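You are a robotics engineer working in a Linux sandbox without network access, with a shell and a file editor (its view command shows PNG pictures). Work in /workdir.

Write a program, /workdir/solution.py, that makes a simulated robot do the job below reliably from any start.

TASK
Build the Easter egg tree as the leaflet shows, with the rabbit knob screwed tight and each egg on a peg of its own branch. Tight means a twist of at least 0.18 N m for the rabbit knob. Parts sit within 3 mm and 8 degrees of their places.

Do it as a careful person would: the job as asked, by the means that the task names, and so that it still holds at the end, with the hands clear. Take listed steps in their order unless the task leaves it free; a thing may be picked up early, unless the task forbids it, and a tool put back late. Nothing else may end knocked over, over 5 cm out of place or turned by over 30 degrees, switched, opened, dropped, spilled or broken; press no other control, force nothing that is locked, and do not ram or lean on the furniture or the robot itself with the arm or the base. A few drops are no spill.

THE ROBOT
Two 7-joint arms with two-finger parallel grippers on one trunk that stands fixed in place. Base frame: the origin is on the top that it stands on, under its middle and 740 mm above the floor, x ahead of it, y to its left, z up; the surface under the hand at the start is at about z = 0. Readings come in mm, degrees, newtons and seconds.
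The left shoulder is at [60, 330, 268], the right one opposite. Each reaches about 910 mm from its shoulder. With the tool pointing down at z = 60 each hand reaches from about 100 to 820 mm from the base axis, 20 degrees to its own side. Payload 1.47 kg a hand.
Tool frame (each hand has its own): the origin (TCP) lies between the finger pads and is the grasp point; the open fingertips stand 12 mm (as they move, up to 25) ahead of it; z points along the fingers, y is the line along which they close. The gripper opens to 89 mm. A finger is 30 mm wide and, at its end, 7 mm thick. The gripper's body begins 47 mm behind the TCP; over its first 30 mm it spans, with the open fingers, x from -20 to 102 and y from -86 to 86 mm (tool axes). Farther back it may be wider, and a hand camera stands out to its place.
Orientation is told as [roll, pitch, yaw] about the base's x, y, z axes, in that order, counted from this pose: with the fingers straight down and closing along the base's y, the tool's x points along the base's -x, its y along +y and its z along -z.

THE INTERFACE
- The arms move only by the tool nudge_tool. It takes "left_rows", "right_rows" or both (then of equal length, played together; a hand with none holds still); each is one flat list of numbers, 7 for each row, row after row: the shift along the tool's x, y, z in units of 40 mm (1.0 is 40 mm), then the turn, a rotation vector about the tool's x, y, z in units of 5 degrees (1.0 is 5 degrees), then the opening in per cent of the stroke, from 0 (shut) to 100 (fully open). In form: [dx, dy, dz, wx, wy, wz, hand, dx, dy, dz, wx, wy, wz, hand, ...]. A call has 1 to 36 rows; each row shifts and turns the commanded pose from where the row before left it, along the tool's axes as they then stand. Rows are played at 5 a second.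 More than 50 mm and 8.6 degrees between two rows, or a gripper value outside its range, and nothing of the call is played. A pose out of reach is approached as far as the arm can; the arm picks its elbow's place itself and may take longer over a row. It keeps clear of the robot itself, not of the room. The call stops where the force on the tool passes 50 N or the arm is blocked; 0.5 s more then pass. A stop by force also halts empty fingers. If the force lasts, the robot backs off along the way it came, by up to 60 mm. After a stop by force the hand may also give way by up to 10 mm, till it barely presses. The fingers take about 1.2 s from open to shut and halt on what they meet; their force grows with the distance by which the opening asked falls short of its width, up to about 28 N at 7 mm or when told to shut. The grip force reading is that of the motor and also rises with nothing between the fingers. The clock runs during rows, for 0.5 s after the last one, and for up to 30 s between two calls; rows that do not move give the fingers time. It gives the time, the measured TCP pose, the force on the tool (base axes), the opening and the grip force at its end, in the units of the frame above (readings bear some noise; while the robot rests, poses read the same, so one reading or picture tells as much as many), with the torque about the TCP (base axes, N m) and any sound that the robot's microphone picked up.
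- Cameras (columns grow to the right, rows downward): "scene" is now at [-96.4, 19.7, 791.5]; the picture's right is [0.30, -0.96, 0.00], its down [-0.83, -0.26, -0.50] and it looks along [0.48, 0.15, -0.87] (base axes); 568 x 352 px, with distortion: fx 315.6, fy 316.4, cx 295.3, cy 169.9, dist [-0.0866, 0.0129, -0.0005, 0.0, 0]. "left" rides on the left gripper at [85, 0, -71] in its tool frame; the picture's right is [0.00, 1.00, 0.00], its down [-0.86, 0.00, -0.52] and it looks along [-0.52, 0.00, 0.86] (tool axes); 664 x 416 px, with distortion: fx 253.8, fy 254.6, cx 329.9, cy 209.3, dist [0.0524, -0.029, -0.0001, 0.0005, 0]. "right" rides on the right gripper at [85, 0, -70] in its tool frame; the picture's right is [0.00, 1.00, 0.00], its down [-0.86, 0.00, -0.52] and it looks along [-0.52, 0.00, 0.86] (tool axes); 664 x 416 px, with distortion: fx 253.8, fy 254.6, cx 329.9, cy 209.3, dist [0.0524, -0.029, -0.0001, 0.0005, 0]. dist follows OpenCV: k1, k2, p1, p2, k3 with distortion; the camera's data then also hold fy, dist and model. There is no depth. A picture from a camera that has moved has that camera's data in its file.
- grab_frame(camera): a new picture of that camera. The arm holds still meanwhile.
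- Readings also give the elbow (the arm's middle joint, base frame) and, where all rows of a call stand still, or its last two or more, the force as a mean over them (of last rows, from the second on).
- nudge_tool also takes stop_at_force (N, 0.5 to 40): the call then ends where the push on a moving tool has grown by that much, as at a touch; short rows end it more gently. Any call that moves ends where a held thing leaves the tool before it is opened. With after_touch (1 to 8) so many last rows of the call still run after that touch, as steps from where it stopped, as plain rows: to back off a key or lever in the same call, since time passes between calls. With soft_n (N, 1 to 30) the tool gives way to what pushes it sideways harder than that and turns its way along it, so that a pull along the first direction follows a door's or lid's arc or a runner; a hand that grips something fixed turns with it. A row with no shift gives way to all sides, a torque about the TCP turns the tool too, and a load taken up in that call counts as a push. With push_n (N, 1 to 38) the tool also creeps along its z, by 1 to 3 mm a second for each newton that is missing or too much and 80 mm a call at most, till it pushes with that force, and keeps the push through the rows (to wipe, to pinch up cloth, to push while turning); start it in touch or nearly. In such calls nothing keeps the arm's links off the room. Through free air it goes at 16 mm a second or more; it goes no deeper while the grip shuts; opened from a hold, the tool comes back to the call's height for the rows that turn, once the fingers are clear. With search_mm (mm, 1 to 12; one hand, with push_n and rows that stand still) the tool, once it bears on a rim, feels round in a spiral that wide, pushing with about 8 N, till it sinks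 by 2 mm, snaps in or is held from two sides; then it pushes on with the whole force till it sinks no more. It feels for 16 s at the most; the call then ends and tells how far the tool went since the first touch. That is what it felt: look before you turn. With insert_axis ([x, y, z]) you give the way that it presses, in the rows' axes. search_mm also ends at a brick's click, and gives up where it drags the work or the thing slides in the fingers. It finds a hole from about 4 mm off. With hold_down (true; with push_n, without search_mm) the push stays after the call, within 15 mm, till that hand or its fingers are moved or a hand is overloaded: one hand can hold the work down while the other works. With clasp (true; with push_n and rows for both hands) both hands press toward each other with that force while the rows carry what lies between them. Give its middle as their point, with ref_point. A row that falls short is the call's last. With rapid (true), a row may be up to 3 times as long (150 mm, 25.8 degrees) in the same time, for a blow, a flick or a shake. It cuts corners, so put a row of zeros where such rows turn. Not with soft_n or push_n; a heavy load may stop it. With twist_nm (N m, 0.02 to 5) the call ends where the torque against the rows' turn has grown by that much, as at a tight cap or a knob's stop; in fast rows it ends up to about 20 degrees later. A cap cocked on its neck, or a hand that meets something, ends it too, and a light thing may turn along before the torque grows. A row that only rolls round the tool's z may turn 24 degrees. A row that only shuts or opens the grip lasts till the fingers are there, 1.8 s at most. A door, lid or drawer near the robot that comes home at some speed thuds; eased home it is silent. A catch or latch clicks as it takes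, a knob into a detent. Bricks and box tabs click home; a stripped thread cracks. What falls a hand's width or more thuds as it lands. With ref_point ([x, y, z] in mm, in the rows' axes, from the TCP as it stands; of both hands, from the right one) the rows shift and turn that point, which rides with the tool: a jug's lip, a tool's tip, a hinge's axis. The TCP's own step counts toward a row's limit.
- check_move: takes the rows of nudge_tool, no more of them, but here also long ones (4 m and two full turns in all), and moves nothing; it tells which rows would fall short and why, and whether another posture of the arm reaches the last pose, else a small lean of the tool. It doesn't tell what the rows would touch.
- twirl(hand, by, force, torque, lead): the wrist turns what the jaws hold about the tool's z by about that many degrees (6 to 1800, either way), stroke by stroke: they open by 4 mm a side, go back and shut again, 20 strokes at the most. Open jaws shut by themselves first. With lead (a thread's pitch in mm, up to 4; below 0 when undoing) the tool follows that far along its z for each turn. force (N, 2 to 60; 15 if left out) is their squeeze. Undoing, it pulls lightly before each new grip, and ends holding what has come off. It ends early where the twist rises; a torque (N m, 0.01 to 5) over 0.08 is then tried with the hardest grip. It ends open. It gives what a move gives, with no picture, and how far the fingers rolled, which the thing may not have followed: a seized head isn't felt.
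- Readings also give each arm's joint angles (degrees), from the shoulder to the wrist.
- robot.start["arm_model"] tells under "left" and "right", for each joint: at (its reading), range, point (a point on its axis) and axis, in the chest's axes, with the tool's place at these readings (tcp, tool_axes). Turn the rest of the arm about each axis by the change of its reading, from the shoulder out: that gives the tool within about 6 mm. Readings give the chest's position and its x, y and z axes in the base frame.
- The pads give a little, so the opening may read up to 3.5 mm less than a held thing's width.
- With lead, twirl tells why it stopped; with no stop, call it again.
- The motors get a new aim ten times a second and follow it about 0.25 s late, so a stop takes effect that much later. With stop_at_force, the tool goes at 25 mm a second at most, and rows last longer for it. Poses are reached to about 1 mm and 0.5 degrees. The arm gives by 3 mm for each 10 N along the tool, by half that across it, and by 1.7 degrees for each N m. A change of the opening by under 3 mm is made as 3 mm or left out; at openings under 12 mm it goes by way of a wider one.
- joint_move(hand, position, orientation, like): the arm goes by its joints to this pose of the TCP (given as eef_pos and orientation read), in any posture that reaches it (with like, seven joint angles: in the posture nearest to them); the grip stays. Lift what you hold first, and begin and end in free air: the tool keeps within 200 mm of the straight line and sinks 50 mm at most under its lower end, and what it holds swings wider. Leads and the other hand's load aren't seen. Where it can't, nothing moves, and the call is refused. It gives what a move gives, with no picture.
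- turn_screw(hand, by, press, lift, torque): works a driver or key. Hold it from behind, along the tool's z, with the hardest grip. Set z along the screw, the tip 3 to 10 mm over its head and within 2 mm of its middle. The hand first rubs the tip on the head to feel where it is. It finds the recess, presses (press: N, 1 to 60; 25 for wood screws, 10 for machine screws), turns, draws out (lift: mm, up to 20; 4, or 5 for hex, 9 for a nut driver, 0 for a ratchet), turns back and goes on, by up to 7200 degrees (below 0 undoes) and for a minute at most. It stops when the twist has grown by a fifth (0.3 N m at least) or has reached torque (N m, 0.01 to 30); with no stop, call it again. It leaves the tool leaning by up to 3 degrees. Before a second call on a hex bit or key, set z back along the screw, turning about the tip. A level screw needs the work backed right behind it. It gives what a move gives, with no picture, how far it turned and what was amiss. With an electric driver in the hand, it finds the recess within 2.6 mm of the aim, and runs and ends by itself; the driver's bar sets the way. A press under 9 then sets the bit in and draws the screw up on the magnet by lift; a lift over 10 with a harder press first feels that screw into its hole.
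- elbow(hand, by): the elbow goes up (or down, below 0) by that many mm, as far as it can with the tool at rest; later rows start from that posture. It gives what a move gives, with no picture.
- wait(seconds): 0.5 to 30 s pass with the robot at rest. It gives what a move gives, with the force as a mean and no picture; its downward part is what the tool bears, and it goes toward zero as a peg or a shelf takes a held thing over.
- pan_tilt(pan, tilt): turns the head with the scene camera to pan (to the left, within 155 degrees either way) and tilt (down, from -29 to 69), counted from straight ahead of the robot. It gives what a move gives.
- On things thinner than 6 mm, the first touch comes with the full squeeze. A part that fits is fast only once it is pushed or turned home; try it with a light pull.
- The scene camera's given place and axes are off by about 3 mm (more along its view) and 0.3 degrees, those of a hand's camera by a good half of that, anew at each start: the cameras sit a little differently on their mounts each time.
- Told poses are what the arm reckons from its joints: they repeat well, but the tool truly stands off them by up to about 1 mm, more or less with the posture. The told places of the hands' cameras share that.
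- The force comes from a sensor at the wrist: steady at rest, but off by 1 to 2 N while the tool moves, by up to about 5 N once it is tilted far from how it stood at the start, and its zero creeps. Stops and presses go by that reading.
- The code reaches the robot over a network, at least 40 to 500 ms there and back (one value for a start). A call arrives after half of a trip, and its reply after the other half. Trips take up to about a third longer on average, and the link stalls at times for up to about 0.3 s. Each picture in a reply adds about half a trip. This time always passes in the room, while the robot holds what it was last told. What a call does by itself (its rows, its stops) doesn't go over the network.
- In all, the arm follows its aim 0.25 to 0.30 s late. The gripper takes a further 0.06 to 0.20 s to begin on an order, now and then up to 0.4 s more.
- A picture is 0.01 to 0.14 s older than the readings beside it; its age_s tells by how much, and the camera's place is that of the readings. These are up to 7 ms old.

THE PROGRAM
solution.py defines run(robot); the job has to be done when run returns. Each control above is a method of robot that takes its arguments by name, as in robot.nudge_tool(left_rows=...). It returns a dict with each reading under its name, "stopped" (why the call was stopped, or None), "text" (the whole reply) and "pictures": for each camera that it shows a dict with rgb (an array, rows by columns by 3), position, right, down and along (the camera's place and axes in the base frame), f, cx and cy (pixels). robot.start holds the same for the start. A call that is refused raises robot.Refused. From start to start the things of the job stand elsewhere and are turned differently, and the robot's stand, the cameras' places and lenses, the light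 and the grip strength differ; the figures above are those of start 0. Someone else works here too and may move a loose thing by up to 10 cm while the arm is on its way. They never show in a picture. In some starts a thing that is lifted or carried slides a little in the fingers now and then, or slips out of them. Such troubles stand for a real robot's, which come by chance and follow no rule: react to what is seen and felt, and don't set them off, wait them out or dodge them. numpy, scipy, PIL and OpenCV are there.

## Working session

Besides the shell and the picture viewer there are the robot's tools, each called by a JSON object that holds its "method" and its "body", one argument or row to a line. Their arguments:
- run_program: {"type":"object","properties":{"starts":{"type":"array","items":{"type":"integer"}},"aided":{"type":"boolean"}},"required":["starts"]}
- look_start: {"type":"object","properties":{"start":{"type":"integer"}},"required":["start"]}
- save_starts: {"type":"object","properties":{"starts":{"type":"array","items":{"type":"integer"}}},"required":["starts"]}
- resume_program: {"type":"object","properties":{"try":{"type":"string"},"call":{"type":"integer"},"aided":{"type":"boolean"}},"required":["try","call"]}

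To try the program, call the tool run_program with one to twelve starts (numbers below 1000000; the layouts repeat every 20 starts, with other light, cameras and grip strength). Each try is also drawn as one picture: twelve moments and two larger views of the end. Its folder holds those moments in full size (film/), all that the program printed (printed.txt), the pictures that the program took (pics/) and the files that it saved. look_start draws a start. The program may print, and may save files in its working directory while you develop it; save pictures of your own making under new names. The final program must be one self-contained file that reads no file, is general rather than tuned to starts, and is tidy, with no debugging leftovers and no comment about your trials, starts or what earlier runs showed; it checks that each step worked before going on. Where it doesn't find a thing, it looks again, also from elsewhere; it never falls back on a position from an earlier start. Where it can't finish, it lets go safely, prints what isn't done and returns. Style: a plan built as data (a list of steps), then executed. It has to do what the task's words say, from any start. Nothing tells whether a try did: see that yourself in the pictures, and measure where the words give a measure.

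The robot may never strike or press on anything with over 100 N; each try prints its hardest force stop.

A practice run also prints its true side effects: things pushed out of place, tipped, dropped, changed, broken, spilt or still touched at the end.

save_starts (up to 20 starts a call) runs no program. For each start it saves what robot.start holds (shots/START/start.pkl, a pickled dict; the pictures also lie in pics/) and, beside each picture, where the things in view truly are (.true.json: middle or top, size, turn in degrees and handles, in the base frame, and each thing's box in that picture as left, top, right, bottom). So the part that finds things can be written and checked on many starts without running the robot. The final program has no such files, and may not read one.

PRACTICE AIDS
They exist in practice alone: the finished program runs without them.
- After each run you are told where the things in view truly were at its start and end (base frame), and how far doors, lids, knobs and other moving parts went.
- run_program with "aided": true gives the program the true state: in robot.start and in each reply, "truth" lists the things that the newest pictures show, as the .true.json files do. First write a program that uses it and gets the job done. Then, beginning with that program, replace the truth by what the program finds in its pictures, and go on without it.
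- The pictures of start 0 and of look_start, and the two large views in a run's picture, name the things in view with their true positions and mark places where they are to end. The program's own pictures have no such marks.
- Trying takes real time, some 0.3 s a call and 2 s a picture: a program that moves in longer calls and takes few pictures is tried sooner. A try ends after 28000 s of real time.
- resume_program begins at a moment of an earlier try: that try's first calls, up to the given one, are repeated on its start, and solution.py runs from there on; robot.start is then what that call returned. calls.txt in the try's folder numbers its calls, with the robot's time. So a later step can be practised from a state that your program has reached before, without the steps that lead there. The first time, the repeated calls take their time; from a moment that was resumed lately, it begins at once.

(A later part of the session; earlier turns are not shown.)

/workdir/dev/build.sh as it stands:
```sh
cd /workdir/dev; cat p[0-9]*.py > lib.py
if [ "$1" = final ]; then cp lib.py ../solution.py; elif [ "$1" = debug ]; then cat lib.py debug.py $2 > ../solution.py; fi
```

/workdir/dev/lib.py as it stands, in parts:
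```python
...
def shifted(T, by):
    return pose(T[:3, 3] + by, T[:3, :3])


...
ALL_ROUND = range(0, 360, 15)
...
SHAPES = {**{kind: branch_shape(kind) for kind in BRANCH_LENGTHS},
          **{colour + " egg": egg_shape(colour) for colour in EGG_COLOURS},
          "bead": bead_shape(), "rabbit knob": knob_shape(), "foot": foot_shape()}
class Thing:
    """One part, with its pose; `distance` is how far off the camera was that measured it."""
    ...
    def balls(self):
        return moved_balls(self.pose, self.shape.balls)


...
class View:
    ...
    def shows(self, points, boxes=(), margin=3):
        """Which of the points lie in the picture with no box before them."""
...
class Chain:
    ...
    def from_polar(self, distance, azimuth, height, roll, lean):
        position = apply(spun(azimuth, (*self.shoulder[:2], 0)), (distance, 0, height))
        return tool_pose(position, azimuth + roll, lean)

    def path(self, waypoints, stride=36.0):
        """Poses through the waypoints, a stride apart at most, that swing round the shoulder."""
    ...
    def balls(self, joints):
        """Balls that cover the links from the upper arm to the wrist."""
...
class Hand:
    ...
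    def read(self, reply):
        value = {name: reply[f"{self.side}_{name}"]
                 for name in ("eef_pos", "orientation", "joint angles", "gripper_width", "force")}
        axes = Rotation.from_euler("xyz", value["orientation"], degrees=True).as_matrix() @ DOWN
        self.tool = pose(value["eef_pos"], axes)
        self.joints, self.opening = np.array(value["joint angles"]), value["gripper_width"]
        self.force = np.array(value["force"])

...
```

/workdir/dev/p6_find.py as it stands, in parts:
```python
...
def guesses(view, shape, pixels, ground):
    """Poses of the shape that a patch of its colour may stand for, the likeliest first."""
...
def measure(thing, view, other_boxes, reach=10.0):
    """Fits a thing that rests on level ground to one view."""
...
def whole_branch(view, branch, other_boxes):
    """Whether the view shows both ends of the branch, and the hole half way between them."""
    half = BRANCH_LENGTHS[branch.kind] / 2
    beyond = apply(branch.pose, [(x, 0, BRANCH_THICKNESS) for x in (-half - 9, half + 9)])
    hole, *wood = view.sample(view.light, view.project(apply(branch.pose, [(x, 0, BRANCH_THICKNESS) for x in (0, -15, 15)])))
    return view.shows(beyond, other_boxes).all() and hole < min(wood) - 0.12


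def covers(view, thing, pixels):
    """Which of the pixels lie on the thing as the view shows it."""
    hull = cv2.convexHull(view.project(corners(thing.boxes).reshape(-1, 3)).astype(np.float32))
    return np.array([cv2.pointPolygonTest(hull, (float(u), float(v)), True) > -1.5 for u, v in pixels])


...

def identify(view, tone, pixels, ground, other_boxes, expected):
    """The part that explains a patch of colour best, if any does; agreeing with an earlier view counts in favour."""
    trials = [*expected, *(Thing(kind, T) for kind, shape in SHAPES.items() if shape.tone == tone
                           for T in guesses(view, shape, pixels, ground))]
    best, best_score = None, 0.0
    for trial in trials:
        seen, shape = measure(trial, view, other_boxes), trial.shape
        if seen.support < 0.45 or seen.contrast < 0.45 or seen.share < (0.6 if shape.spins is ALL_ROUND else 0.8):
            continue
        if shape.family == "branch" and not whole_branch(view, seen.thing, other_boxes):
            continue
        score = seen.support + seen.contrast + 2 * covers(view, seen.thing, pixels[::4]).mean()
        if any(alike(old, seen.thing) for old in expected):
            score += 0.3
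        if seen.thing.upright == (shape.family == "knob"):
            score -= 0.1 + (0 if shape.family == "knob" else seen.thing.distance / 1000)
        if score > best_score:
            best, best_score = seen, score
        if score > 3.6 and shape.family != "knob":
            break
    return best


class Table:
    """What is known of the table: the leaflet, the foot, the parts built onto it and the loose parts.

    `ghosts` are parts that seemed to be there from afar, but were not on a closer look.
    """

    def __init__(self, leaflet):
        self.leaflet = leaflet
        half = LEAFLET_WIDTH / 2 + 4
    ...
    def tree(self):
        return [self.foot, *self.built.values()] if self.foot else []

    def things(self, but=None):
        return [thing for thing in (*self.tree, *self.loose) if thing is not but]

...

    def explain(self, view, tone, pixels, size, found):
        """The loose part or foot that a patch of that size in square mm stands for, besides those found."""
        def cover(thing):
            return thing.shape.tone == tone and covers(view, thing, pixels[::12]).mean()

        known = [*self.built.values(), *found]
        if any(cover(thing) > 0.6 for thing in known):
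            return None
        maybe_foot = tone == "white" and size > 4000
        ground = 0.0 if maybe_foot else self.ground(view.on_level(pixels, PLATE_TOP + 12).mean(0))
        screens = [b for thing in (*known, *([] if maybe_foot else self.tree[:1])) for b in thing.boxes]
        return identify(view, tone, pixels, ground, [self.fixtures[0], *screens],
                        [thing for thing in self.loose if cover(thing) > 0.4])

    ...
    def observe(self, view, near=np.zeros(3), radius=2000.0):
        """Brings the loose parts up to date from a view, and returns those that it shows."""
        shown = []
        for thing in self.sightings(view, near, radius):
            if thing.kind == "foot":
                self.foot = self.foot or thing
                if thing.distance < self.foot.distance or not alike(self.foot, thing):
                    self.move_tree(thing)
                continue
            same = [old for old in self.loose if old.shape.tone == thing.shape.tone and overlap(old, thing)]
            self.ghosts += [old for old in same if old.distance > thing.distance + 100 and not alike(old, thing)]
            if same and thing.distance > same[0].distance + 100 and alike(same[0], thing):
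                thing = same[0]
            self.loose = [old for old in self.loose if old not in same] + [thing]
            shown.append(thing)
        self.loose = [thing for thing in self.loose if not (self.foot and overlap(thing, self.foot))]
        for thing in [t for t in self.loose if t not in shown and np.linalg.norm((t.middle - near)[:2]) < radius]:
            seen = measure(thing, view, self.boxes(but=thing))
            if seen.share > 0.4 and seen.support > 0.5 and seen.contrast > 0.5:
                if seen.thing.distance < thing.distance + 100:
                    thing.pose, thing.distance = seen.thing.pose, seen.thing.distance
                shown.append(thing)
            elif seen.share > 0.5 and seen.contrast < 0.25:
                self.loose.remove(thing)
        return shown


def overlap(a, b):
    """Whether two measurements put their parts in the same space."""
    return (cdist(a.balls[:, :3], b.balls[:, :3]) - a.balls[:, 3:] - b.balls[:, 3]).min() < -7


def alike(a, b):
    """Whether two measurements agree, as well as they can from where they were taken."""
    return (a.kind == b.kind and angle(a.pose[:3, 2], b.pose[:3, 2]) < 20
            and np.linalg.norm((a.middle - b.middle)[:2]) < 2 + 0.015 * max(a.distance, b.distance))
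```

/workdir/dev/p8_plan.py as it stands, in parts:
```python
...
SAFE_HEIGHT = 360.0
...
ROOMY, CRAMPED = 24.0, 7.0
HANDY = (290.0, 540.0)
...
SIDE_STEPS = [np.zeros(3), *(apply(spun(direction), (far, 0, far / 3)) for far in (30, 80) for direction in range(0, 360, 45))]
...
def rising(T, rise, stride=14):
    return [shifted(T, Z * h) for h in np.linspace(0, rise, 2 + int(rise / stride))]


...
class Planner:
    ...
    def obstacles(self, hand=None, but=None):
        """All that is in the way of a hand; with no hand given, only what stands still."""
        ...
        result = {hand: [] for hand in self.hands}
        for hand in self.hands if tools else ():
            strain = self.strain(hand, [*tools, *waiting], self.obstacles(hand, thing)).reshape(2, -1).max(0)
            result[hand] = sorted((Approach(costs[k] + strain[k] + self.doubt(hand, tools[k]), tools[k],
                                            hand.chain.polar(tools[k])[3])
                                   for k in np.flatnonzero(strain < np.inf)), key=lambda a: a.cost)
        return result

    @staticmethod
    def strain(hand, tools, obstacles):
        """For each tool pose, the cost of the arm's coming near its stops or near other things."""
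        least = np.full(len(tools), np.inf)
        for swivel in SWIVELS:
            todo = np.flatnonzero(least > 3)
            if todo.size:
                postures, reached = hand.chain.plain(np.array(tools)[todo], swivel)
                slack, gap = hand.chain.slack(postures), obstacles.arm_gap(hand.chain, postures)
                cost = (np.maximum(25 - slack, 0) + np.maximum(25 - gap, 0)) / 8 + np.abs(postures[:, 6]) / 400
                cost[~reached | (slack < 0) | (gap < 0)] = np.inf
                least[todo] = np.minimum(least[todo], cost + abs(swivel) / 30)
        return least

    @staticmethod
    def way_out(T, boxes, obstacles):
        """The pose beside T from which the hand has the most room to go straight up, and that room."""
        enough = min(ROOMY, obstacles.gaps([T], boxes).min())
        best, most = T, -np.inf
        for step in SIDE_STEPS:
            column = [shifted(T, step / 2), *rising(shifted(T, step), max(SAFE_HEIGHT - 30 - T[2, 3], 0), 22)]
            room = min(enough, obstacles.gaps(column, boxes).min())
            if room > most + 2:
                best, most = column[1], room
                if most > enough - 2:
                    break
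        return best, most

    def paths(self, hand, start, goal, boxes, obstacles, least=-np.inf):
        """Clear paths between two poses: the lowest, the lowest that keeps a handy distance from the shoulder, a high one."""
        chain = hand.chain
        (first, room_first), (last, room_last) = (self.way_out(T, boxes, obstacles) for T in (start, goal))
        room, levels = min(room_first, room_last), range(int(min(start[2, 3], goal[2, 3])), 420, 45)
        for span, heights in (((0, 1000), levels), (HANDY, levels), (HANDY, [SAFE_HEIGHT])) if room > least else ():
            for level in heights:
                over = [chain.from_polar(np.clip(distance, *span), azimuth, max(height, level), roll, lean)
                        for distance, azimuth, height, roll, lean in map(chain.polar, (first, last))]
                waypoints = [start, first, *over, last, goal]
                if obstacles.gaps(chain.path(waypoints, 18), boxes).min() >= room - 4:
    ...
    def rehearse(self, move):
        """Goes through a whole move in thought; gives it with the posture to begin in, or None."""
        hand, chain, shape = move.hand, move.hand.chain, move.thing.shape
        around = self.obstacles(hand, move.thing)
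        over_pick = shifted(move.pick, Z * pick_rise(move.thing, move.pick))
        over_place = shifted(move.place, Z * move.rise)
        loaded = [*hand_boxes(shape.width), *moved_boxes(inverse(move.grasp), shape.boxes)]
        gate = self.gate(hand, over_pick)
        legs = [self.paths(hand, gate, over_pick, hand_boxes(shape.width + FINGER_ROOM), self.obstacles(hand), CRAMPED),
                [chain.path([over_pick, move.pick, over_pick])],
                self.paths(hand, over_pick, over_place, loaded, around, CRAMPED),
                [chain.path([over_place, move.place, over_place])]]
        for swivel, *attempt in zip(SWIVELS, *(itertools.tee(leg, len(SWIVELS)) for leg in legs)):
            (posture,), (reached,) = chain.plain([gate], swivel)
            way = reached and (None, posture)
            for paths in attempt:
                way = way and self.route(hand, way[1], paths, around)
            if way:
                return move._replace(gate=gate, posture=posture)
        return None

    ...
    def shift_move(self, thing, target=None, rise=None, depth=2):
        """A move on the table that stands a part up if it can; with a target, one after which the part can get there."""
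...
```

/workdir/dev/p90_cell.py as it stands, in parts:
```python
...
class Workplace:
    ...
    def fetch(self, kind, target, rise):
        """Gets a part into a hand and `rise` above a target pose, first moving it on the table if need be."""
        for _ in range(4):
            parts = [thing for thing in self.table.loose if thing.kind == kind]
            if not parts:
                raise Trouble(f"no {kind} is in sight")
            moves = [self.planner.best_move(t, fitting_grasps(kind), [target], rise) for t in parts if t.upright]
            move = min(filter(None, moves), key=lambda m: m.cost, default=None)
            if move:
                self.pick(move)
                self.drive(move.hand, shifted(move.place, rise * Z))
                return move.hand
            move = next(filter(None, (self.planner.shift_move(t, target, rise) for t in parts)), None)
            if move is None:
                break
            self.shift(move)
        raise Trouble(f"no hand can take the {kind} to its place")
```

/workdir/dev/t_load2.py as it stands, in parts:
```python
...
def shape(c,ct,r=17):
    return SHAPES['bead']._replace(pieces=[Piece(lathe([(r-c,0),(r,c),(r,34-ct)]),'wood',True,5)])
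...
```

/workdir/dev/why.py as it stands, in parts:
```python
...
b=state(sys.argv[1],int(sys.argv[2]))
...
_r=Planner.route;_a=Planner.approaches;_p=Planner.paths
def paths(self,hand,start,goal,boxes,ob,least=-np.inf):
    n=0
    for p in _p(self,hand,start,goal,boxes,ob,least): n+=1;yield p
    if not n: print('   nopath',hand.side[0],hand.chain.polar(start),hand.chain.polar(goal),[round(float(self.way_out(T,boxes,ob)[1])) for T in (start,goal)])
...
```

View /workdir/pics/z.png

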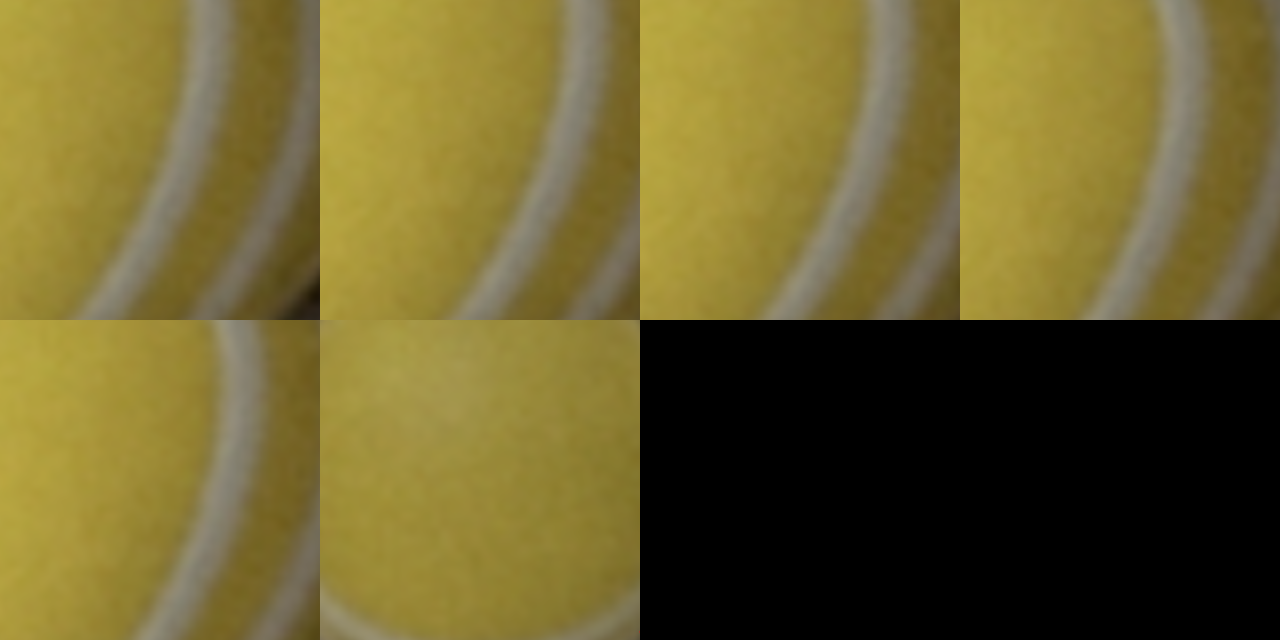

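```bash
cd /workdir/dev; cat > ed.py <<'E'
def sub(f,a,b,n=1):
    s=open(f).read(); assert s.count(a)>=1,(f,a); open(f,'w').write(s.replace(a,b) if n==0 else s.replace(a,b,n))
def between(f,a,b,new):
    s=open(f).read(); i=s.index(a); j=s.index(b,i) if b else len(s); open(f,'w').write(s[:i]+new+s[j:])
E
python3 - <<'E'
from ed import *
between('p6_find.py','def identify(','class Table:','''def identify(view, tone, pixels, ground, other_boxes, expected):
    """The part that explains a patch of colour best, if any does and enough of it shows.

    Agreeing with an earlier view counts in favour; an egg or bead that has fallen over needs stronger signs.
    """
    trials = [*expected, *(Thing(kind, T) for kind, shape in SHAPES.items() if shape.tone == tone
                           for T in guesses(view, shape, pixels, ground))]
    best, best_score = None, 0.0
    for trial in trials:
        seen, family = measure(trial, view, other_boxes), trial.shape.family
        familiar = any(alike(old, seen.thing) for old in expected)
        fallen = family != "knob" and not trial.upright
        if seen.support < (0.65 if fallen and not familiar else 0.45) or seen.contrast < 0.45:
            continue
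        if family == "branch" and not whole_branch(view, seen.thing, other_boxes):
            continue
        score = (seen.support + seen.contrast + 2 * covers(view, seen.thing, pixels[::4]).mean() + 0.3 * familiar
                 - fallen * (0.1 + seen.thing.distance / 1000) - 0.1 * (family == "knob" and trial.upright))
        if score > best_score:
            best, best_score = seen, score
        if score > 3.6 and family != "knob":
            break
    return best if best and best.share >= (0.6 if best.thing.shape.spins is ALL_ROUND else 0.8) else None


''')
sub('p6_find.py','''        self.loose = [thing for thing in self.loose if not (self.foot and overlap(thing, self.foot))]
''','''        self.loose = [thing for thing in self.loose if not self.impossible(thing)]
''')
sub('p6_find.py','''    def explain(self''','''    def impossible(self, thing):
        """Whether a part would have to be inside the foot, or lie inside a standing part."""
        solid = self.tree[:1] if thing.upright else [other for other in self.things(but=thing) if other.upright]
        return any(overlap(thing, other) for other in solid)

    def neighbours(self, things):
        """The loose parts that lie close to these, the closest first."""
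        others = [other for other in self.loose if other not in things]
        gaps = [min(gap_between(other, thing) for thing in things) for other in others]
        return [others[k] for k in np.argsort(gaps) if gaps[k] < 60]

    def explain(self''')
sub('p6_find.py','''def overlap(a, b):
    """Whether two measurements put their parts in the same space."""
    return (cdist(a.balls[:, :3], b.balls[:, :3]) - a.balls[:, 3:] - b.balls[:, 3]).min() < -7
''','''def gap_between(a, b):
    return (cdist(a.balls[:, :3], b.balls[:, :3]) - a.balls[:, 3:] - b.balls[:, 3]).min()


def overlap(a, b):
    """Whether two measurements put their parts in the same space."""
    return gap_between(a, b) < -7
''')
between('p8_plan.py','    @staticmethod\n    def way_out','    @staticmethod\n    def route','''    @staticmethod
    def way_out(T, boxes, obstacles):
        """The pose beside T from which the hand has the most room to go straight up, that room, and if it will do."""
        enough = min(ROOMY, obstacles.gaps([T], boxes).min())
        best, most = T, -np.inf
        for step in SIDE_STEPS:
            column = [shifted(T, step / 2), *rising(shifted(T, step), max(SAFE_HEIGHT - 30 - T[2, 3], 0), 22)]
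            room = min(enough, obstacles.gaps(column, boxes).min())
            if room > most + 2:
                best, most = column[1], room
                if most > enough - 2:
                    break
        return best, most, most > np.clip(enough - 2, 1, CRAMPED)

    def paths(self, hand, start, goal, boxes, obstacles, choosy=False):
        """Clear paths between two poses: the lowest, the lowest at a handy distance from the shoulder, a high one."""
        chain = hand.chain
        ends, rooms, will_do = zip(*(self.way_out(T, boxes, obstacles) for T in (start, goal)))
        if choosy and not all(will_do):
            return
        levels = range(int(min(start[2, 3], goal[2, 3])), 420, 45)
        for span, heights in (((0, 1000), levels), (HANDY, levels), (HANDY, [SAFE_HEIGHT])):
            for level in heights:
                over = [chain.from_polar(np.clip(distance, *span), azimuth, max(height, level), roll, lean)
                        for distance, azimuth, height, roll, lean in map(chain.polar, ends)]
                waypoints = [start, ends[0], *over, ends[1], goal]
                if obstacles.gaps(chain.path(waypoints, 18), boxes).min() >= self.least_room(min(rooms)):
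                    yield chain.path(waypoints, 36 if min(rooms) > 15 else 24)
                    break

''')
sub('p8_plan.py','self.least_room(min(rooms))','min(rooms) - 4')
sub('p8_plan.py','self.obstacles(hand), CRAMPED),','self.obstacles(hand), True),')
sub('p8_plan.py','loaded, around, CRAMPED),','loaded, around, True),')
sub('p90_cell.py','''            move = next(filter(None, (self.planner.shift_move(t, target, rise) for t in parts)), None)
            if move is None:''','''            shifts = itertools.chain((self.planner.shift_move(t, target, rise) for t in parts),
                                     map(self.planner.shift_move, [*self.table.neighbours(parts), *parts]))
            move = next(filter(None, shifts), None)
            if move is None:''')
sub('why.py','least=-np.inf','least=False')
E
sh build.sh; python3 why.py 020_start8 70 | tail -4 | cut -c1-200; python3 t_det2.py > det4.txt; cat det4.txt | cut -c1-250
```

```text
 A place [297. 184.  40.] 0 76 {'l': [(1.7, 36), (4.4, -121)], 'r': [(1.1, -46), (1.3, 122)]}
 A pick [504. 404.  -0.] 0 88 {'l': [(5.9, 165)], 'r': []}
 A place [297. 184.  40.] 0 88 {'l': [(1.2, 35), (5.4, -119)], 'r': [(0.9, -45), (1.1, 121)]}
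BEST l c=10.8 off=76 lean=-0 roll=166>36 J3=-0 aside=60
0 16 1.8 ['MISS blue egg [137.0, -42.0, 25.0]', 'EXTRA rabbit knob [225. 111.  16.] up=False d=408'] [1.6 1.8 3.7]
1 14 1.5 ['MISS long branch [252.0, 326.0, 13.0]', 'MISS bead [226.0, -419.0, 17.0]', 'MISS blue egg [237.0, -578.0, 25.0]', 'EXTRA rabbit knob [ 305. -307.   16.] up=False d=426'] [3.4 3.6 4.9]
2 16 2.0 ['MISS shortest branch [212.0, 419.0, 13.0]', 'EXTRA rabbit knob [428.  73.  16.] up=False d=389'] [2.3 2.3 2.6]
3 17 1.9 ['EXTRA rabbit knob [ 465. -258.   16.] up=False d=480'] [2.5 2.5 2.6]
4 17 1.9 ['EXTRA rabbit knob [ 355. -164.   16.] up=False d=350'] [1.7 2.1 2.5]
5 17 2.3 ['EXTRA rabbit knob [ 451. -158.   16.] up=False d=453'] [1.9 2.  2.5]
6 17 1.9 ['EXTRA rabbit knob [205. -50.  16.] up=False d=880'] [3.1 3.2 3.5]
7 17 2.3 ['EXTRA rabbit knob [450. -53.  16.] up=False d=347'] [6.7 6.8 7. ]
8 14 1.8 ['MISS longest branch [502.0, 405.0, 13.0]', 'MISS long branch [183.0, 480.0, 13.0]', 'MISS blue egg [141.0, 16.0, 25.0]', 'EXTRA rabbit knob [257.  79.  16.] up=False d=409'] [1.9 2.1 7.8]
9 15 1.7 ['MISS long branch [475.0, 408.0, 13.0]', 'MISS short branch [166.0, 49.0, 13.0]', 'EXTRA rabbit knob [ 227. -412.   16.] up=False d=1104'] [2.  2.3 2.4]
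10 15 1.8 ['MISS long branch [321.0, 482.0, 13.0]', 'MISS bead [115.0, -14.0, 17.0]', 'EXTRA rabbit knob [184.  80.  16.] up=False d=863'] [3.2 3.3 4.5]
11 16 1.8 ['MISS long branch [273.0, 619.0, 13.0]', 'EXTRA rabbit knob [ 313. -312.   16.] up=False d=392'] [6.1 6.6 7. ]
12 15 1.6 ['MISS long branch [372.0, 333.0, 13.0]'] [2.1 2.2 2.9]
13 14 1.5 ['MISS pink egg [319.0, -456.0, 25.0]', 'MISS long branch [520.0, 483.0, 13.0]'] [ 1.7  2.4 16. ]
14 15 1.5 ['MISS long branch [179.0, 456.0, 13.0]', 'MISS shortest branch [328.0, 627.0, 13.0]', 'EXTRA rabbit knob [411. 246.  16.] up=False d=349'] [11.  11.4 11.6]
15 16 2.3 ['MISS long branch [198.0, 512.0, 13.0]', 'EXTRA rabbit knob [491. 166.  16.] up=False d=391'] [6.9 7.1 8. ]
16 17 1.6 ['EXTRA rabbit knob [ 654. -433.   16.] up=False d=1684'] [5.  5.  5.6]
17 16 2.0 ['MISS long branch [274.0, 477.0, 13.0]', 'EXTRA rabbit knob [236.  28.  16.] up=False d=898'] [2.8 3.  3.9]
18 15 1.8 ['MISS blue egg [217.0, -370.0, 25.0]', 'MISS purple egg [261.0, -543.0, 25.0]', 'EXTRA rabbit knob [ 440. -381.   16.] up=False d=435'] [2.2 2.5 5.3]
19 16 1.9 ['MISS longest branch [414.0, 521.0, 13.0]', 'EXTRA rabbit knob [387. -71.  16.] up=False d=428'] [2.4 3.2 3.4]
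```

```bash
cd /workdir/dev && sh build.sh debug && wc -l p*.py debug.py ../solution.py && cat build.sh && nproc && free -g
```

```text
    18 p0_head.py
   115 p1_geom.py
   115 p2_parts.py
   265 p3_view.py
    62 p4_hand.py
   148 p5_arm.py
   253 p6_find.py
   151 p7_robot.py
   346 p8_plan.py
   245 p90_cell.py
   252 p91_job.py
   122 debug.py
  2092 ../solution.py
  4184 total
cd /workdir/dev; cat p[0-9]*.py > lib.py
if [ "$1" = final ]; then cp lib.py ../solution.py; elif [ "$1" = debug ]; then cat lib.py debug.py $2 > ../solution.py; fi
2
               total        used        free      shared  buff/cache   available
Mem:               3           0           3           0           0           3
Swap:              0           0           0
```

```bash
cd /workdir/dev && cat p0_head.py p1_geom.py p2_parts.py debug.py
```

```text
"""Builds the Easter egg tree: threads the branches and beads on the post, screws the
rabbit knob on and sets the eggs on their pegs.

Lengths are in mm, angles in degrees, forces in N. A pose is a 4 x 4 matrix in the base
frame. A part's own frame lies in the middle of its underside, with z up.
"""
import copy
import functools
import itertools
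import math
from collections import Counter, namedtuple

import cv2
import numpy as np
from scipy.ndimage import gaussian_filter1d
from scipy.spatial.distance import cdist
from scipy.spatial.transform import Rotation

# ---------------------------------------------------------------- geometry

X, Y, Z = np.eye(3)
DOWN = np.diag([-1.0, 1.0, -1.0])


def pose(position=(0, 0, 0), axes=None):
    T = np.eye(4)
    T[:3, 3] = position
    if axes is not None:
        T[:3, :3] = axes
    return T


def turn(vector):
    """The rotation matrix of a rotation vector in degrees."""
    return Rotation.from_rotvec(np.asarray(vector, float), degrees=True).as_matrix()


def nearest_rotation(matrix):
    u, _, vt = np.linalg.svd(np.asarray(matrix, float))
    return u @ vt


def turn_between(a, b):
    """The rotation vector, in base axes, that takes the axes of pose a to those of pose b."""
    return Rotation.from_matrix(b[:3, :3] @ a[:3, :3].T).as_rotvec(degrees=True)


def separation(a, b):
    """How far apart two poses are, a degree counting as a millimetre."""
    return float(np.linalg.norm(np.r_[a[:3, 3] - b[:3, 3], turn_between(a, b)]))


def shifted(T, by):
    return pose(T[:3, 3] + by, T[:3, :3])


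def inverse(T):
    return pose(-T[:3, :3].T @ T[:3, 3], T[:3, :3].T)


def apply(T, points):
    return np.asarray(points, float) @ T[:3, :3].T + T[:3, 3]


def unit(v):
    return v / np.maximum(np.linalg.norm(v, axis=-1, keepdims=True), 1e-9)


def angle(a, b):
    return math.degrees(math.acos(np.clip(unit(a) @ unit(b), -1, 1)))


def heading(v):
    return math.degrees(math.atan2(v[1], v[0]))


def wrapped(degrees):
    return (degrees + 180) % 360 - 180


def spun(degrees, position=(0, 0, 0)):
    return pose(position, turn((0, 0, degrees)))


def flat_distance(a, b):
    return float(np.linalg.norm(a[:2, 3] - b[:2, 3]))


def lathe(profile, at=(0, 0)):
    """Points on a body of revolution, from (radius, height) pairs."""
    a = np.linspace(0, 2 * math.pi, 48, endpoint=False)
    return np.concatenate([np.c_[at[0] + r * np.cos(a), at[1] + r * np.sin(a), np.full(48, z)]
                           for r, z in profile])


def slab(half_x, half_y, heights, corner=0.0):
    """Points on the rims of a rectangular slab with rounded corners."""
    a = np.radians(np.linspace(0, 90, 5))
    quarter = np.r_[np.c_[half_x - corner + corner * np.cos(a), half_y - corner + corner * np.sin(a)],
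                    [(x, half_y) for x in np.arange(0, half_x - corner, 12)],
                    [(half_x, y) for y in np.arange(0, half_y - corner, 12)]]
    rim = np.concatenate([quarter * s for s in ((1, 1), (-1, 1), (-1, -1), (1, -1))])
    return np.concatenate([np.c_[rim, np.full(len(rim), z)] for z in heights])


def box(low, high):
    """A box as (pose of its middle, half sizes)."""
    low, high = np.asarray(low, float), np.asarray(high, float)
    return pose((low + high) / 2), np.abs(high - low) / 2


def moved_boxes(T, boxes):
    return [(T @ middle, half) for middle, half in boxes]


def moved_balls(T, balls):
    return np.c_[apply(T, balls[:, :3]), balls[:, 3]]


def corners(boxes):
    signs = np.array(list(itertools.product((-1, 1), repeat=3)))
    return np.array([apply(middle, signs * half) for middle, half in boxes])


def box_gaps(points, boxes):
    """The distance of each point from each box, below 0 inside it; the boxes make the first axis."""
    frames = np.array([middle for middle, _ in boxes], np.float32)
    halves = np.array([half for _, half in boxes], np.float32)[:, None]
    beyond = np.abs((points.reshape(-1, 3).astype(np.float32) - frames[:, None, :3, 3]) @ frames[:, :3, :3]) - halves
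    gaps = np.linalg.norm(np.maximum(beyond, 0), axis=-1) + np.minimum(beyond.max(-1), 0)
    return gaps.reshape(len(boxes), *points.shape[:-1])


# ---------------------------------------------------------------- the parts

# A convex piece of a part, whose outline can be looked for. Pieces with a tone are
# searched from afar by their colour, which reaches `depth` inward from the outline;
# sharp ones are then measured by their edges. The outline counts only `above` a height.
# A painted piece is a light ring round the part, of which only the near side shows.
Piece = namedtuple("Piece", "points tone sharp depth above painted", defaults=(None, True, 6.0, -1.0, False))
# Boxes and balls (x, y, z, radius) both fill the part; `width` is where it is gripped,
# and spins are the turns that leave it the same.
Shape = namedtuple("Shape", "family tone width middle height spins pieces boxes balls")

BRANCH_THICKNESS, PEG_TOP, BEAD_HEIGHT = 14.0, 25.0, 34.0
PLATE_TOP, COLLAR_TOP, POST_TOP, STUD_TOP = 25.0, 40.0, 197.0, 209.0
BRANCH_LENGTHS = {"longest branch": 260.0, "long branch": 218.0, "short branch": 170.0,
                  "shortest branch": 130.0}
EGG_COLOURS = ("pink", "blue", "yellow", "purple")
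EGG_PROFILE = [(11.0, 0), (13.9, 3), (16.3, 7), (18.2, 12), (19.1, 17), (19.2, 22), (18.45, 27), (17.1, 32),
               (15.0, 37), (12.2, 42), (8.7, 46), (4.55, 48.7), (0.0, 50)]
EGG_STRIPES = [(19.2, 17.2), (18.8, 25.25)]
KNOB_PROFILE = [(12.7, 0), (15.9, 4), (15.9, 21), (11.0, 30)]
ALL_ROUND = range(0, 360, 15)


def peg_reach(kind):
    return BRANCH_LENGTHS[kind] / 2 - 15.0


def peg_piece(x):
    return Piece(lathe([(2.9, BRANCH_THICKNESS), (2.9, PEG_TOP - 1.2), (1.9, PEG_TOP - 0.2)], (x, 0)))


def branch_shape(kind):
    half, reach = BRANCH_LENGTHS[kind] / 2, peg_reach(kind)
    pieces = [Piece(slab(half, 14, (0, BRANCH_THICKNESS), 6), "green", False, 12),
              Piece(slab(half - 0.2, 13.9, (BRANCH_THICKNESS,), 6)), Piece(slab(7.45, 7.45, (BRANCH_THICKNESS,))),
              peg_piece(reach), peg_piece(-reach)]
    balls = [(x, y, 7, 8) for x in np.linspace(7 - half, half - 7, int(half / 5)) for y in (-6.5, 6.5)]
    balls += [(x, 0, PEG_TOP - 4, 4.5) for x in (-reach, reach)]
    return Shape("branch", "green", 28.0, 7.0, PEG_TOP, (0, 180), pieces,
                 [box((-half, -14, 0), (half, 14, BRANCH_THICKNESS))], np.array(balls))


def egg_shape(colour):
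    boxes = [box((-12, -12, 0), (12, 12, 47)), box((-16.5, -16.5, 7), (16.5, 16.5, 35))]
    pieces = [Piece(lathe(EGG_PROFILE), colour, True, 15, above=19),
              Piece(lathe([(18.6, 26.6)]), colour, False, 15, painted=True),
              *(Piece(lathe([stripe]), painted=True) for stripe in EGG_STRIPES)]
    return Shape("egg", colour, 38.0, 22.0, 50.0, ALL_ROUND, pieces, boxes,
                 np.array([(0, 0, 19.5, 19.5), (0, 0, 35, 15)]))


def bead_shape():
    pieces = [Piece(lathe([(16.1, 0), (17, 0.9), (17, BEAD_HEIGHT - 0.9)]), "wood", True, 5),
              Piece(lathe([(11.15, BEAD_HEIGHT)]))]
    balls = [(x, y, z, 10) for x in (-5.5, 5.5) for y in (-5.5, 5.5) for z in (7, 17, 27)]
    return Shape("bead", "wood", 33.0, 17.0, BEAD_HEIGHT, ALL_ROUND, pieces,
                 [box((-15, -15, 0), (15, 15, BEAD_HEIGHT))], np.array(balls))


def knob_shape():
    return Shape("knob", "white", 32.0, 14.0, 59.0, ALL_ROUND, [Piece(lathe(KNOB_PROFILE), "white", True, 12)],
                 [box((-14, -14, 0), (14, 14, 30)), box((-10, -10, 30), (10, 10, 59))],
                 np.array([(0, 0, 14, 17), (0, 0, 36, 11), (0, 0, 48, 13)]))


def foot_shape():
    post = np.r_[slab(6.9, 6.9, np.arange(COLLAR_TOP, POST_TOP - 6, 12)), slab(6.9, 6.9, (POST_TOP - 3,)),
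                 slab(4, 4, (POST_TOP,))]
    pieces = [Piece(slab(95, 65, (0, PLATE_TOP), 1), "white", False, 30), Piece(slab(94.7, 64.7, (PLATE_TOP,), 1)),
              Piece(post), Piece(lathe([(2.8, POST_TOP), (2.8, STUD_TOP - 1), (2, STUD_TOP)]))]
    balls = [(x, y, 12, 14) for x in np.linspace(-84, 84, 11) for y in np.linspace(-54, 54, 8)]
    balls += [(0, 0, 22, 19)] + [(0, 0, z, 9) for z in np.linspace(44, POST_TOP - 6, 19)] + [(0, 0, STUD_TOP - 4, 4)]
    boxes = [box((-95, -65, 0), (95, 65, PLATE_TOP)), box((-18, -18, PLATE_TOP), (18, 18, COLLAR_TOP)),
             box((-7, -7, COLLAR_TOP), (7, 7, POST_TOP - 2))]
    return Shape("foot", "white", 14.0, 12.0, STUD_TOP, (0, 180), pieces, boxes, np.array(balls))


# A part's place on the tree. `height` counts from the table, or from the branch that the part
# stands `on`, at one `end` or in the middle; `turn` is a branch's direction from the foot's long side.
Place = namedtuple("Place", "kind height turn on end", defaults=(0, None, 0))


def tip_height(place):
    """How far above its place a part meets the tip of its stud or peg."""
    return (PEG_TOP if place.on else STUD_TOP) - place.height


SHAPES = {**{kind: branch_shape(kind) for kind in BRANCH_LENGTHS},
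          **{colour + " egg": egg_shape(colour) for colour in EGG_COLOURS},
          "bead": bead_shape(), "rabbit knob": knob_shape(), "foot": foot_shape()}


class Thing:
    """One part, with its pose; `distance` is how far off the camera was that measured it."""

    def __init__(self, kind, where, distance=0.0):
        self.kind, self.shape, self.pose, self.distance = kind, SHAPES[kind], where, distance

    @property
    def middle(self):
        return apply(self.pose, (0, 0, self.shape.middle))

    @property
    def upright(self):
        return self.pose[2, 2] > 0.9

    @property
    def boxes(self):
        return moved_boxes(self.pose, self.shape.boxes)

    @property
    def balls(self):
        return moved_balls(self.pose, self.shape.balls)




# ================= DEBUG LAYER (development only)
import time, pickle
from PIL import Image
np.set_printoptions(suppress=True, precision=2, linewidth=200)
DBG = {"n": 0, "last": None, "truth": [], "t": 0, "fit": None}
def _show(T): return np.r_[T[:3, 3], Rotation.from_matrix(T[:3, :3]).as_euler("xyz", degrees=True)]
class _Spy:
    def __init__(s, robot): s._r = robot; s.start = robot.start; s.Refused = robot.Refused
    def __getattr__(s, name):
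        def f(**kw):
            DBG["n"] += 1
            try: r = getattr(s._r, name)(**kw)
            except s._r.Refused as e:
                print("  #%d %s REFUSED %s" % (DBG["n"], name, e)); raise
            DBG["t"] = r.get("t", DBG["t"])
            if name == "grab_frame": DBG["pic"] = DBG["n"]; DBG["truth"] = r.get("truth") or []; print("  #%d picture %s" % (DBG["n"], kw["camera"])); return r
            if name == "check_move": print("  #%d check" % DBG["n"], r["text"][:200]); return r
            side = kw.get("hand") or ("left" if "left_rows" in kw else "right")
            n = len(kw.get(side + "_rows", [])) // 7
            extra = [l for l in r["text"].split("\n") if not l.startswith(("left_", "right_", "chest", "head", "t:", "left joints allow", "right joints allow")) and l.strip()]
            extra = " | ".join(extra).replace("the force on the tool changed by as much as was asked; the commanded pose now lies on the row's line, as far along as the tool got", "TOUCH")
            print("  #%d t=%.0f %s %s n=%d %s p=%s o=%s F=%s M=%s w=%s q=%s %s" % (DBG["n"], r["t"], name[:5], side[0], n, {k: v for k, v in kw.items() if k not in ("hand", "position", "orientation", "like") and "rows" not in k} or "",
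                  r[side + "_eef_pos"], r[side + "_orientation"], r[side + "_force"], r[side + "_moment"], r[side + "_gripper_width"], [round(x) for x in r[side + "_joint angles"]], extra[:400]))
            if extra and "TOUCH" not in extra: print("* #%d %s" % (DBG["n"], extra[:260]))
            return r
        return f
def _wrap(cls, name, before=None, after=None):
    f = getattr(cls, name)
    def g(*a, **k):
        if before: before(*a, **k)
        r = f(*a, **k)
        if after: after(r, *a, **k)
        return r
    setattr(cls, name, g)
def _overlay(view, items, tag):
    S = 2
    im = cv2.resize((255 * (view.rgb / 255) ** .8).astype(np.uint8), None, fx=S, fy=S, interpolation=cv2.INTER_CUBIC)
    for T, shape, boxes in items:
        for p in shape.pieces:
            if not p.sharp: continue
            pts, n, sh = visible_outline(view, T, p, [*boxes, *([] if shape.spins is ALL_ROUND else [(m, h - .8) for m, h in moved_boxes(T, shape.boxes)])])
            for (u, v) in view.project(pts): cv2.circle(im, (int(((u + .5) * S - .5) * 16), int(((v + .5) * S - .5) * 16)), 10, (255, 0, 0), -1, cv2.LINE_AA, 4)
    Image.fromarray(im).rotate(180 if view.focal[0] < 290 else 0).save("d%03d_%s.jpg" % (DBG.get("pic", 0), tag), quality=85)
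def _near(kind, p):
    c = [t for t in DBG["truth"] if kind.split()[0] + " " in t["name"] + " " and kind.split()[-1] in t["name"]]
    return min(c, key=lambda t: np.linalg.norm(t["centre"] - p)) if c else None
def _fitnote(): return "none" if DBG["fit"] is None else "s=%.2f n=%d k=%d" % (DBG["fit"].support, DBG["fit"].count, DBG["k"])
_best_fit = best_fit
def best_fit(fits, *a):
    DBG["k"] = 0
    def counted():
        for f in fits: DBG["k"] += 1; yield f
    DBG["fit"] = _best_fit(counted(), *a); return DBG["fit"]
def _before_load(b, hand, view): DBG["load0"] = hand.load.pose.copy()
def _after_load(r, b, hand, view):
    tool = view.told @ inverse(hand.mount); T = tool @ hand.load.pose
    c = apply(T, (0, 0, hand.load.shape.height / 2)); t = _near(hand.load.kind, c)
    d = np.r_[hand.load.pose[:3, 3] - DBG["load0"][:3, 3], turn_between(DBG["load0"], hand.load.pose)]
    print(" L #%d load" % DBG["n"], _fitnote(), "moved", d.round(1), "err", None if t is None else ((c - t["centre"]) @ spun(facing_of(tool))[:3, :3]).round(1), None if t is None else "tilt %s vs %.1f" % (t["tilt"], angle(T[:3, 2], Z)))
    _overlay(view, [(T, hand.load.shape, b.table.boxes())], "load")
def _after_refine(r, b, thing, view, *a, **k):
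    t = _near(thing.kind, thing.middle)
    print(" R #%d" % DBG["n"], thing.kind, _fitnote(), *([] if r is None else ["moved", (r[:2, 3] - thing.pose[:2, 3]).round(1), round(wrapped(heading(r[:3, 0]) - heading(thing.pose[:3, 0])), 1)]),
          *([] if r is None or t is None else ["err", (r[:2, 3] - t["centre"][:2]).round(1), round((heading(r[:3, 0]) - t["yaw"] + 90) % 180 - 90, 1)]))
    _overlay(view, [(DBG["fit"].pose if DBG["fit"] else thing.pose, thing.shape, b.table.boxes(but=thing) + [x for h in b.hands if h.load for x in moved_boxes(h.tool, h.load.boxes)])], thing.kind.split()[0])
def _after_in_place(r, b, place, view):
    print(" C #%d" % DBG["n"], place.kind, _fitnote(), "colour %.2f contrast %.2f share %.2f dz %.1f" % (r.colour, r.contrast, r.share, r.thing.pose[2, 3] - b.table.target(place)[2, 3]))
    if view.focal[0] < 290: _overlay(view, [(r.thing.pose, r.thing.shape, b.table.boxes(but=b.table.built.get(place)))], "in")
def _after_observe(r, tb, view, *a):
    print("   seen", "; ".join("%s %.1f %.1f%s" % (t.kind, *t.middle[:2], "" if t.upright else " lying") for t in r))
def _before_approach(b, m):
    print(" PICK #%d t=%.0f" % (DBG["n"], DBG["t"]), m.thing.kind, m.thing.middle.round(), f"{m.hand.side} c={m.cost:.1f} off={m.grasp[0,3]:.0f} lean={lean_of(m.grasp):.0f} roll={m.hand.chain.polar(m.pick)[3]:.0f}>{m.hand.chain.polar(m.place)[3]:.0f} J3={m.posture[2]:.0f} aside={m.aside} to", m.place[:3, 3].round())
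def _after_look(v, b, hand=None):
    if b.table: pickle.dump(dict(camera=v.camera, tool=v.told @ inverse(hand.mount) if hand else None, screens=v.screens, tone=v.table_tone, side=hand.side if hand else "scene", load=(hand.load.kind, hand.load.pose) if hand and hand.load else None,
                     leaflet=b.table.leaflet, things=[(t.kind, t.pose, t in b.table.loose) for t in b.table.things()], truth=DBG["truth"]), open("v%03d.pkl" % DBG["pic"], "wb"))
def _before_slide(b, hand, seat, *a): DBG["seat"] = seat; DBG["stops"] = []
def _after_slide(r, b, hand, seat, *a): print(" D #%d" % DBG["n"], r, *DBG["stops"]); DBG["seat"] = None
def _before_feel(h, *a): DBG["f0"] = h.force
def _after_feel(r, h, *a):
    if DBG.get("seat") is not None:
        R = spun(facing_of(h.tool))[:3, :3]; DBG["stops"].append("%s%s" % (((h.tool - DBG["seat"])[:3, 3] @ R).round(1), ((h.force - DBG["f0"]) @ R).round(1) if r else "free"))
def _after_play(r, h, *a, **k): print("      lag", h.tool[:3, 3] - h.aim[:3, 3], turn_between(h.aim, h.tool))
_wrap(Workplace, "measure_load", _before_load, _after_load)
_wrap(Workplace, "refined", None, _after_refine)
_wrap(Builder, "in_place", None, _after_in_place)
_wrap(Builder, "slide_down", _before_slide, _after_slide)
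_wrap(Hand, "feel", _before_feel, _after_feel)
_wrap(Table, "observe", None, _after_observe)
_wrap(Workplace, "approach", _before_approach)
_wrap(Hand, "play", None, _after_play)
_wrap(Workplace, "look", None, _after_look)
class _P(pickle.Pickler):
    def persistent_id(s, o): return "robot" if isinstance(o, _Spy) else None
def _saver(name):
    def save(b, *a):
        with open("state%03d.pkl" % DBG["n"], "wb") as f: _P(f).dump((b, name))
        print(" STATE", DBG["n"], name)
    return save
for _name in ("site_foot", "make_room", "thread", "peg", "screw_on", "inspect", "recover"): _wrap(Builder, _name, _saver(_name))
def _resume(robot, folder, n):
    class U(pickle.Unpickler):
        def persistent_load(s, k): return robot
        def find_class(s, m, name): return globals()[name] if name in ("Builder", "Hand", "Chain", "Table", "Planner", "Thing", "Shape", "Piece", "View", "Move", "Step", "Place", "Grasp", "Obstacles") else super().find_class(m, name)
    b, name = U(open(f"/workdir/runs/{folder}/state{n:03d}.pkl", "rb")).load(); DBG["n"] = n
    for t in [*b.table.things(), *(h.load for h in b.hands if h.load)]: t.shape = SHAPES[t.kind]
    b.plan = PLAN; b.__dict__.setdefault("wound", 0)
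    if name == "recover": b.recover(next(s for s in b.plan if s not in b.done))
    return b
_run = run
def run(robot):
    import contextlib, io, sys, types
    sys.modules.setdefault(__name__, types.ModuleType(__name__)).__dict__.update(globals())
    t0 = time.process_time()
    with open("log.txt", "w", buffering=1) as f:
        try:
            with contextlib.redirect_stdout(f): _run(_Spy(robot))
        finally:
            lines = open("log.txt").read().split("\n")
            print("\n".join(l[:200] for l in lines if l and not l.startswith((" ", "Done", "* "))))
            print(sum(l.startswith("Done") for l in lines), "steps done; t=%.0f cpu=%.0f" % (DBG["t"], time.process_time() - t0))
```

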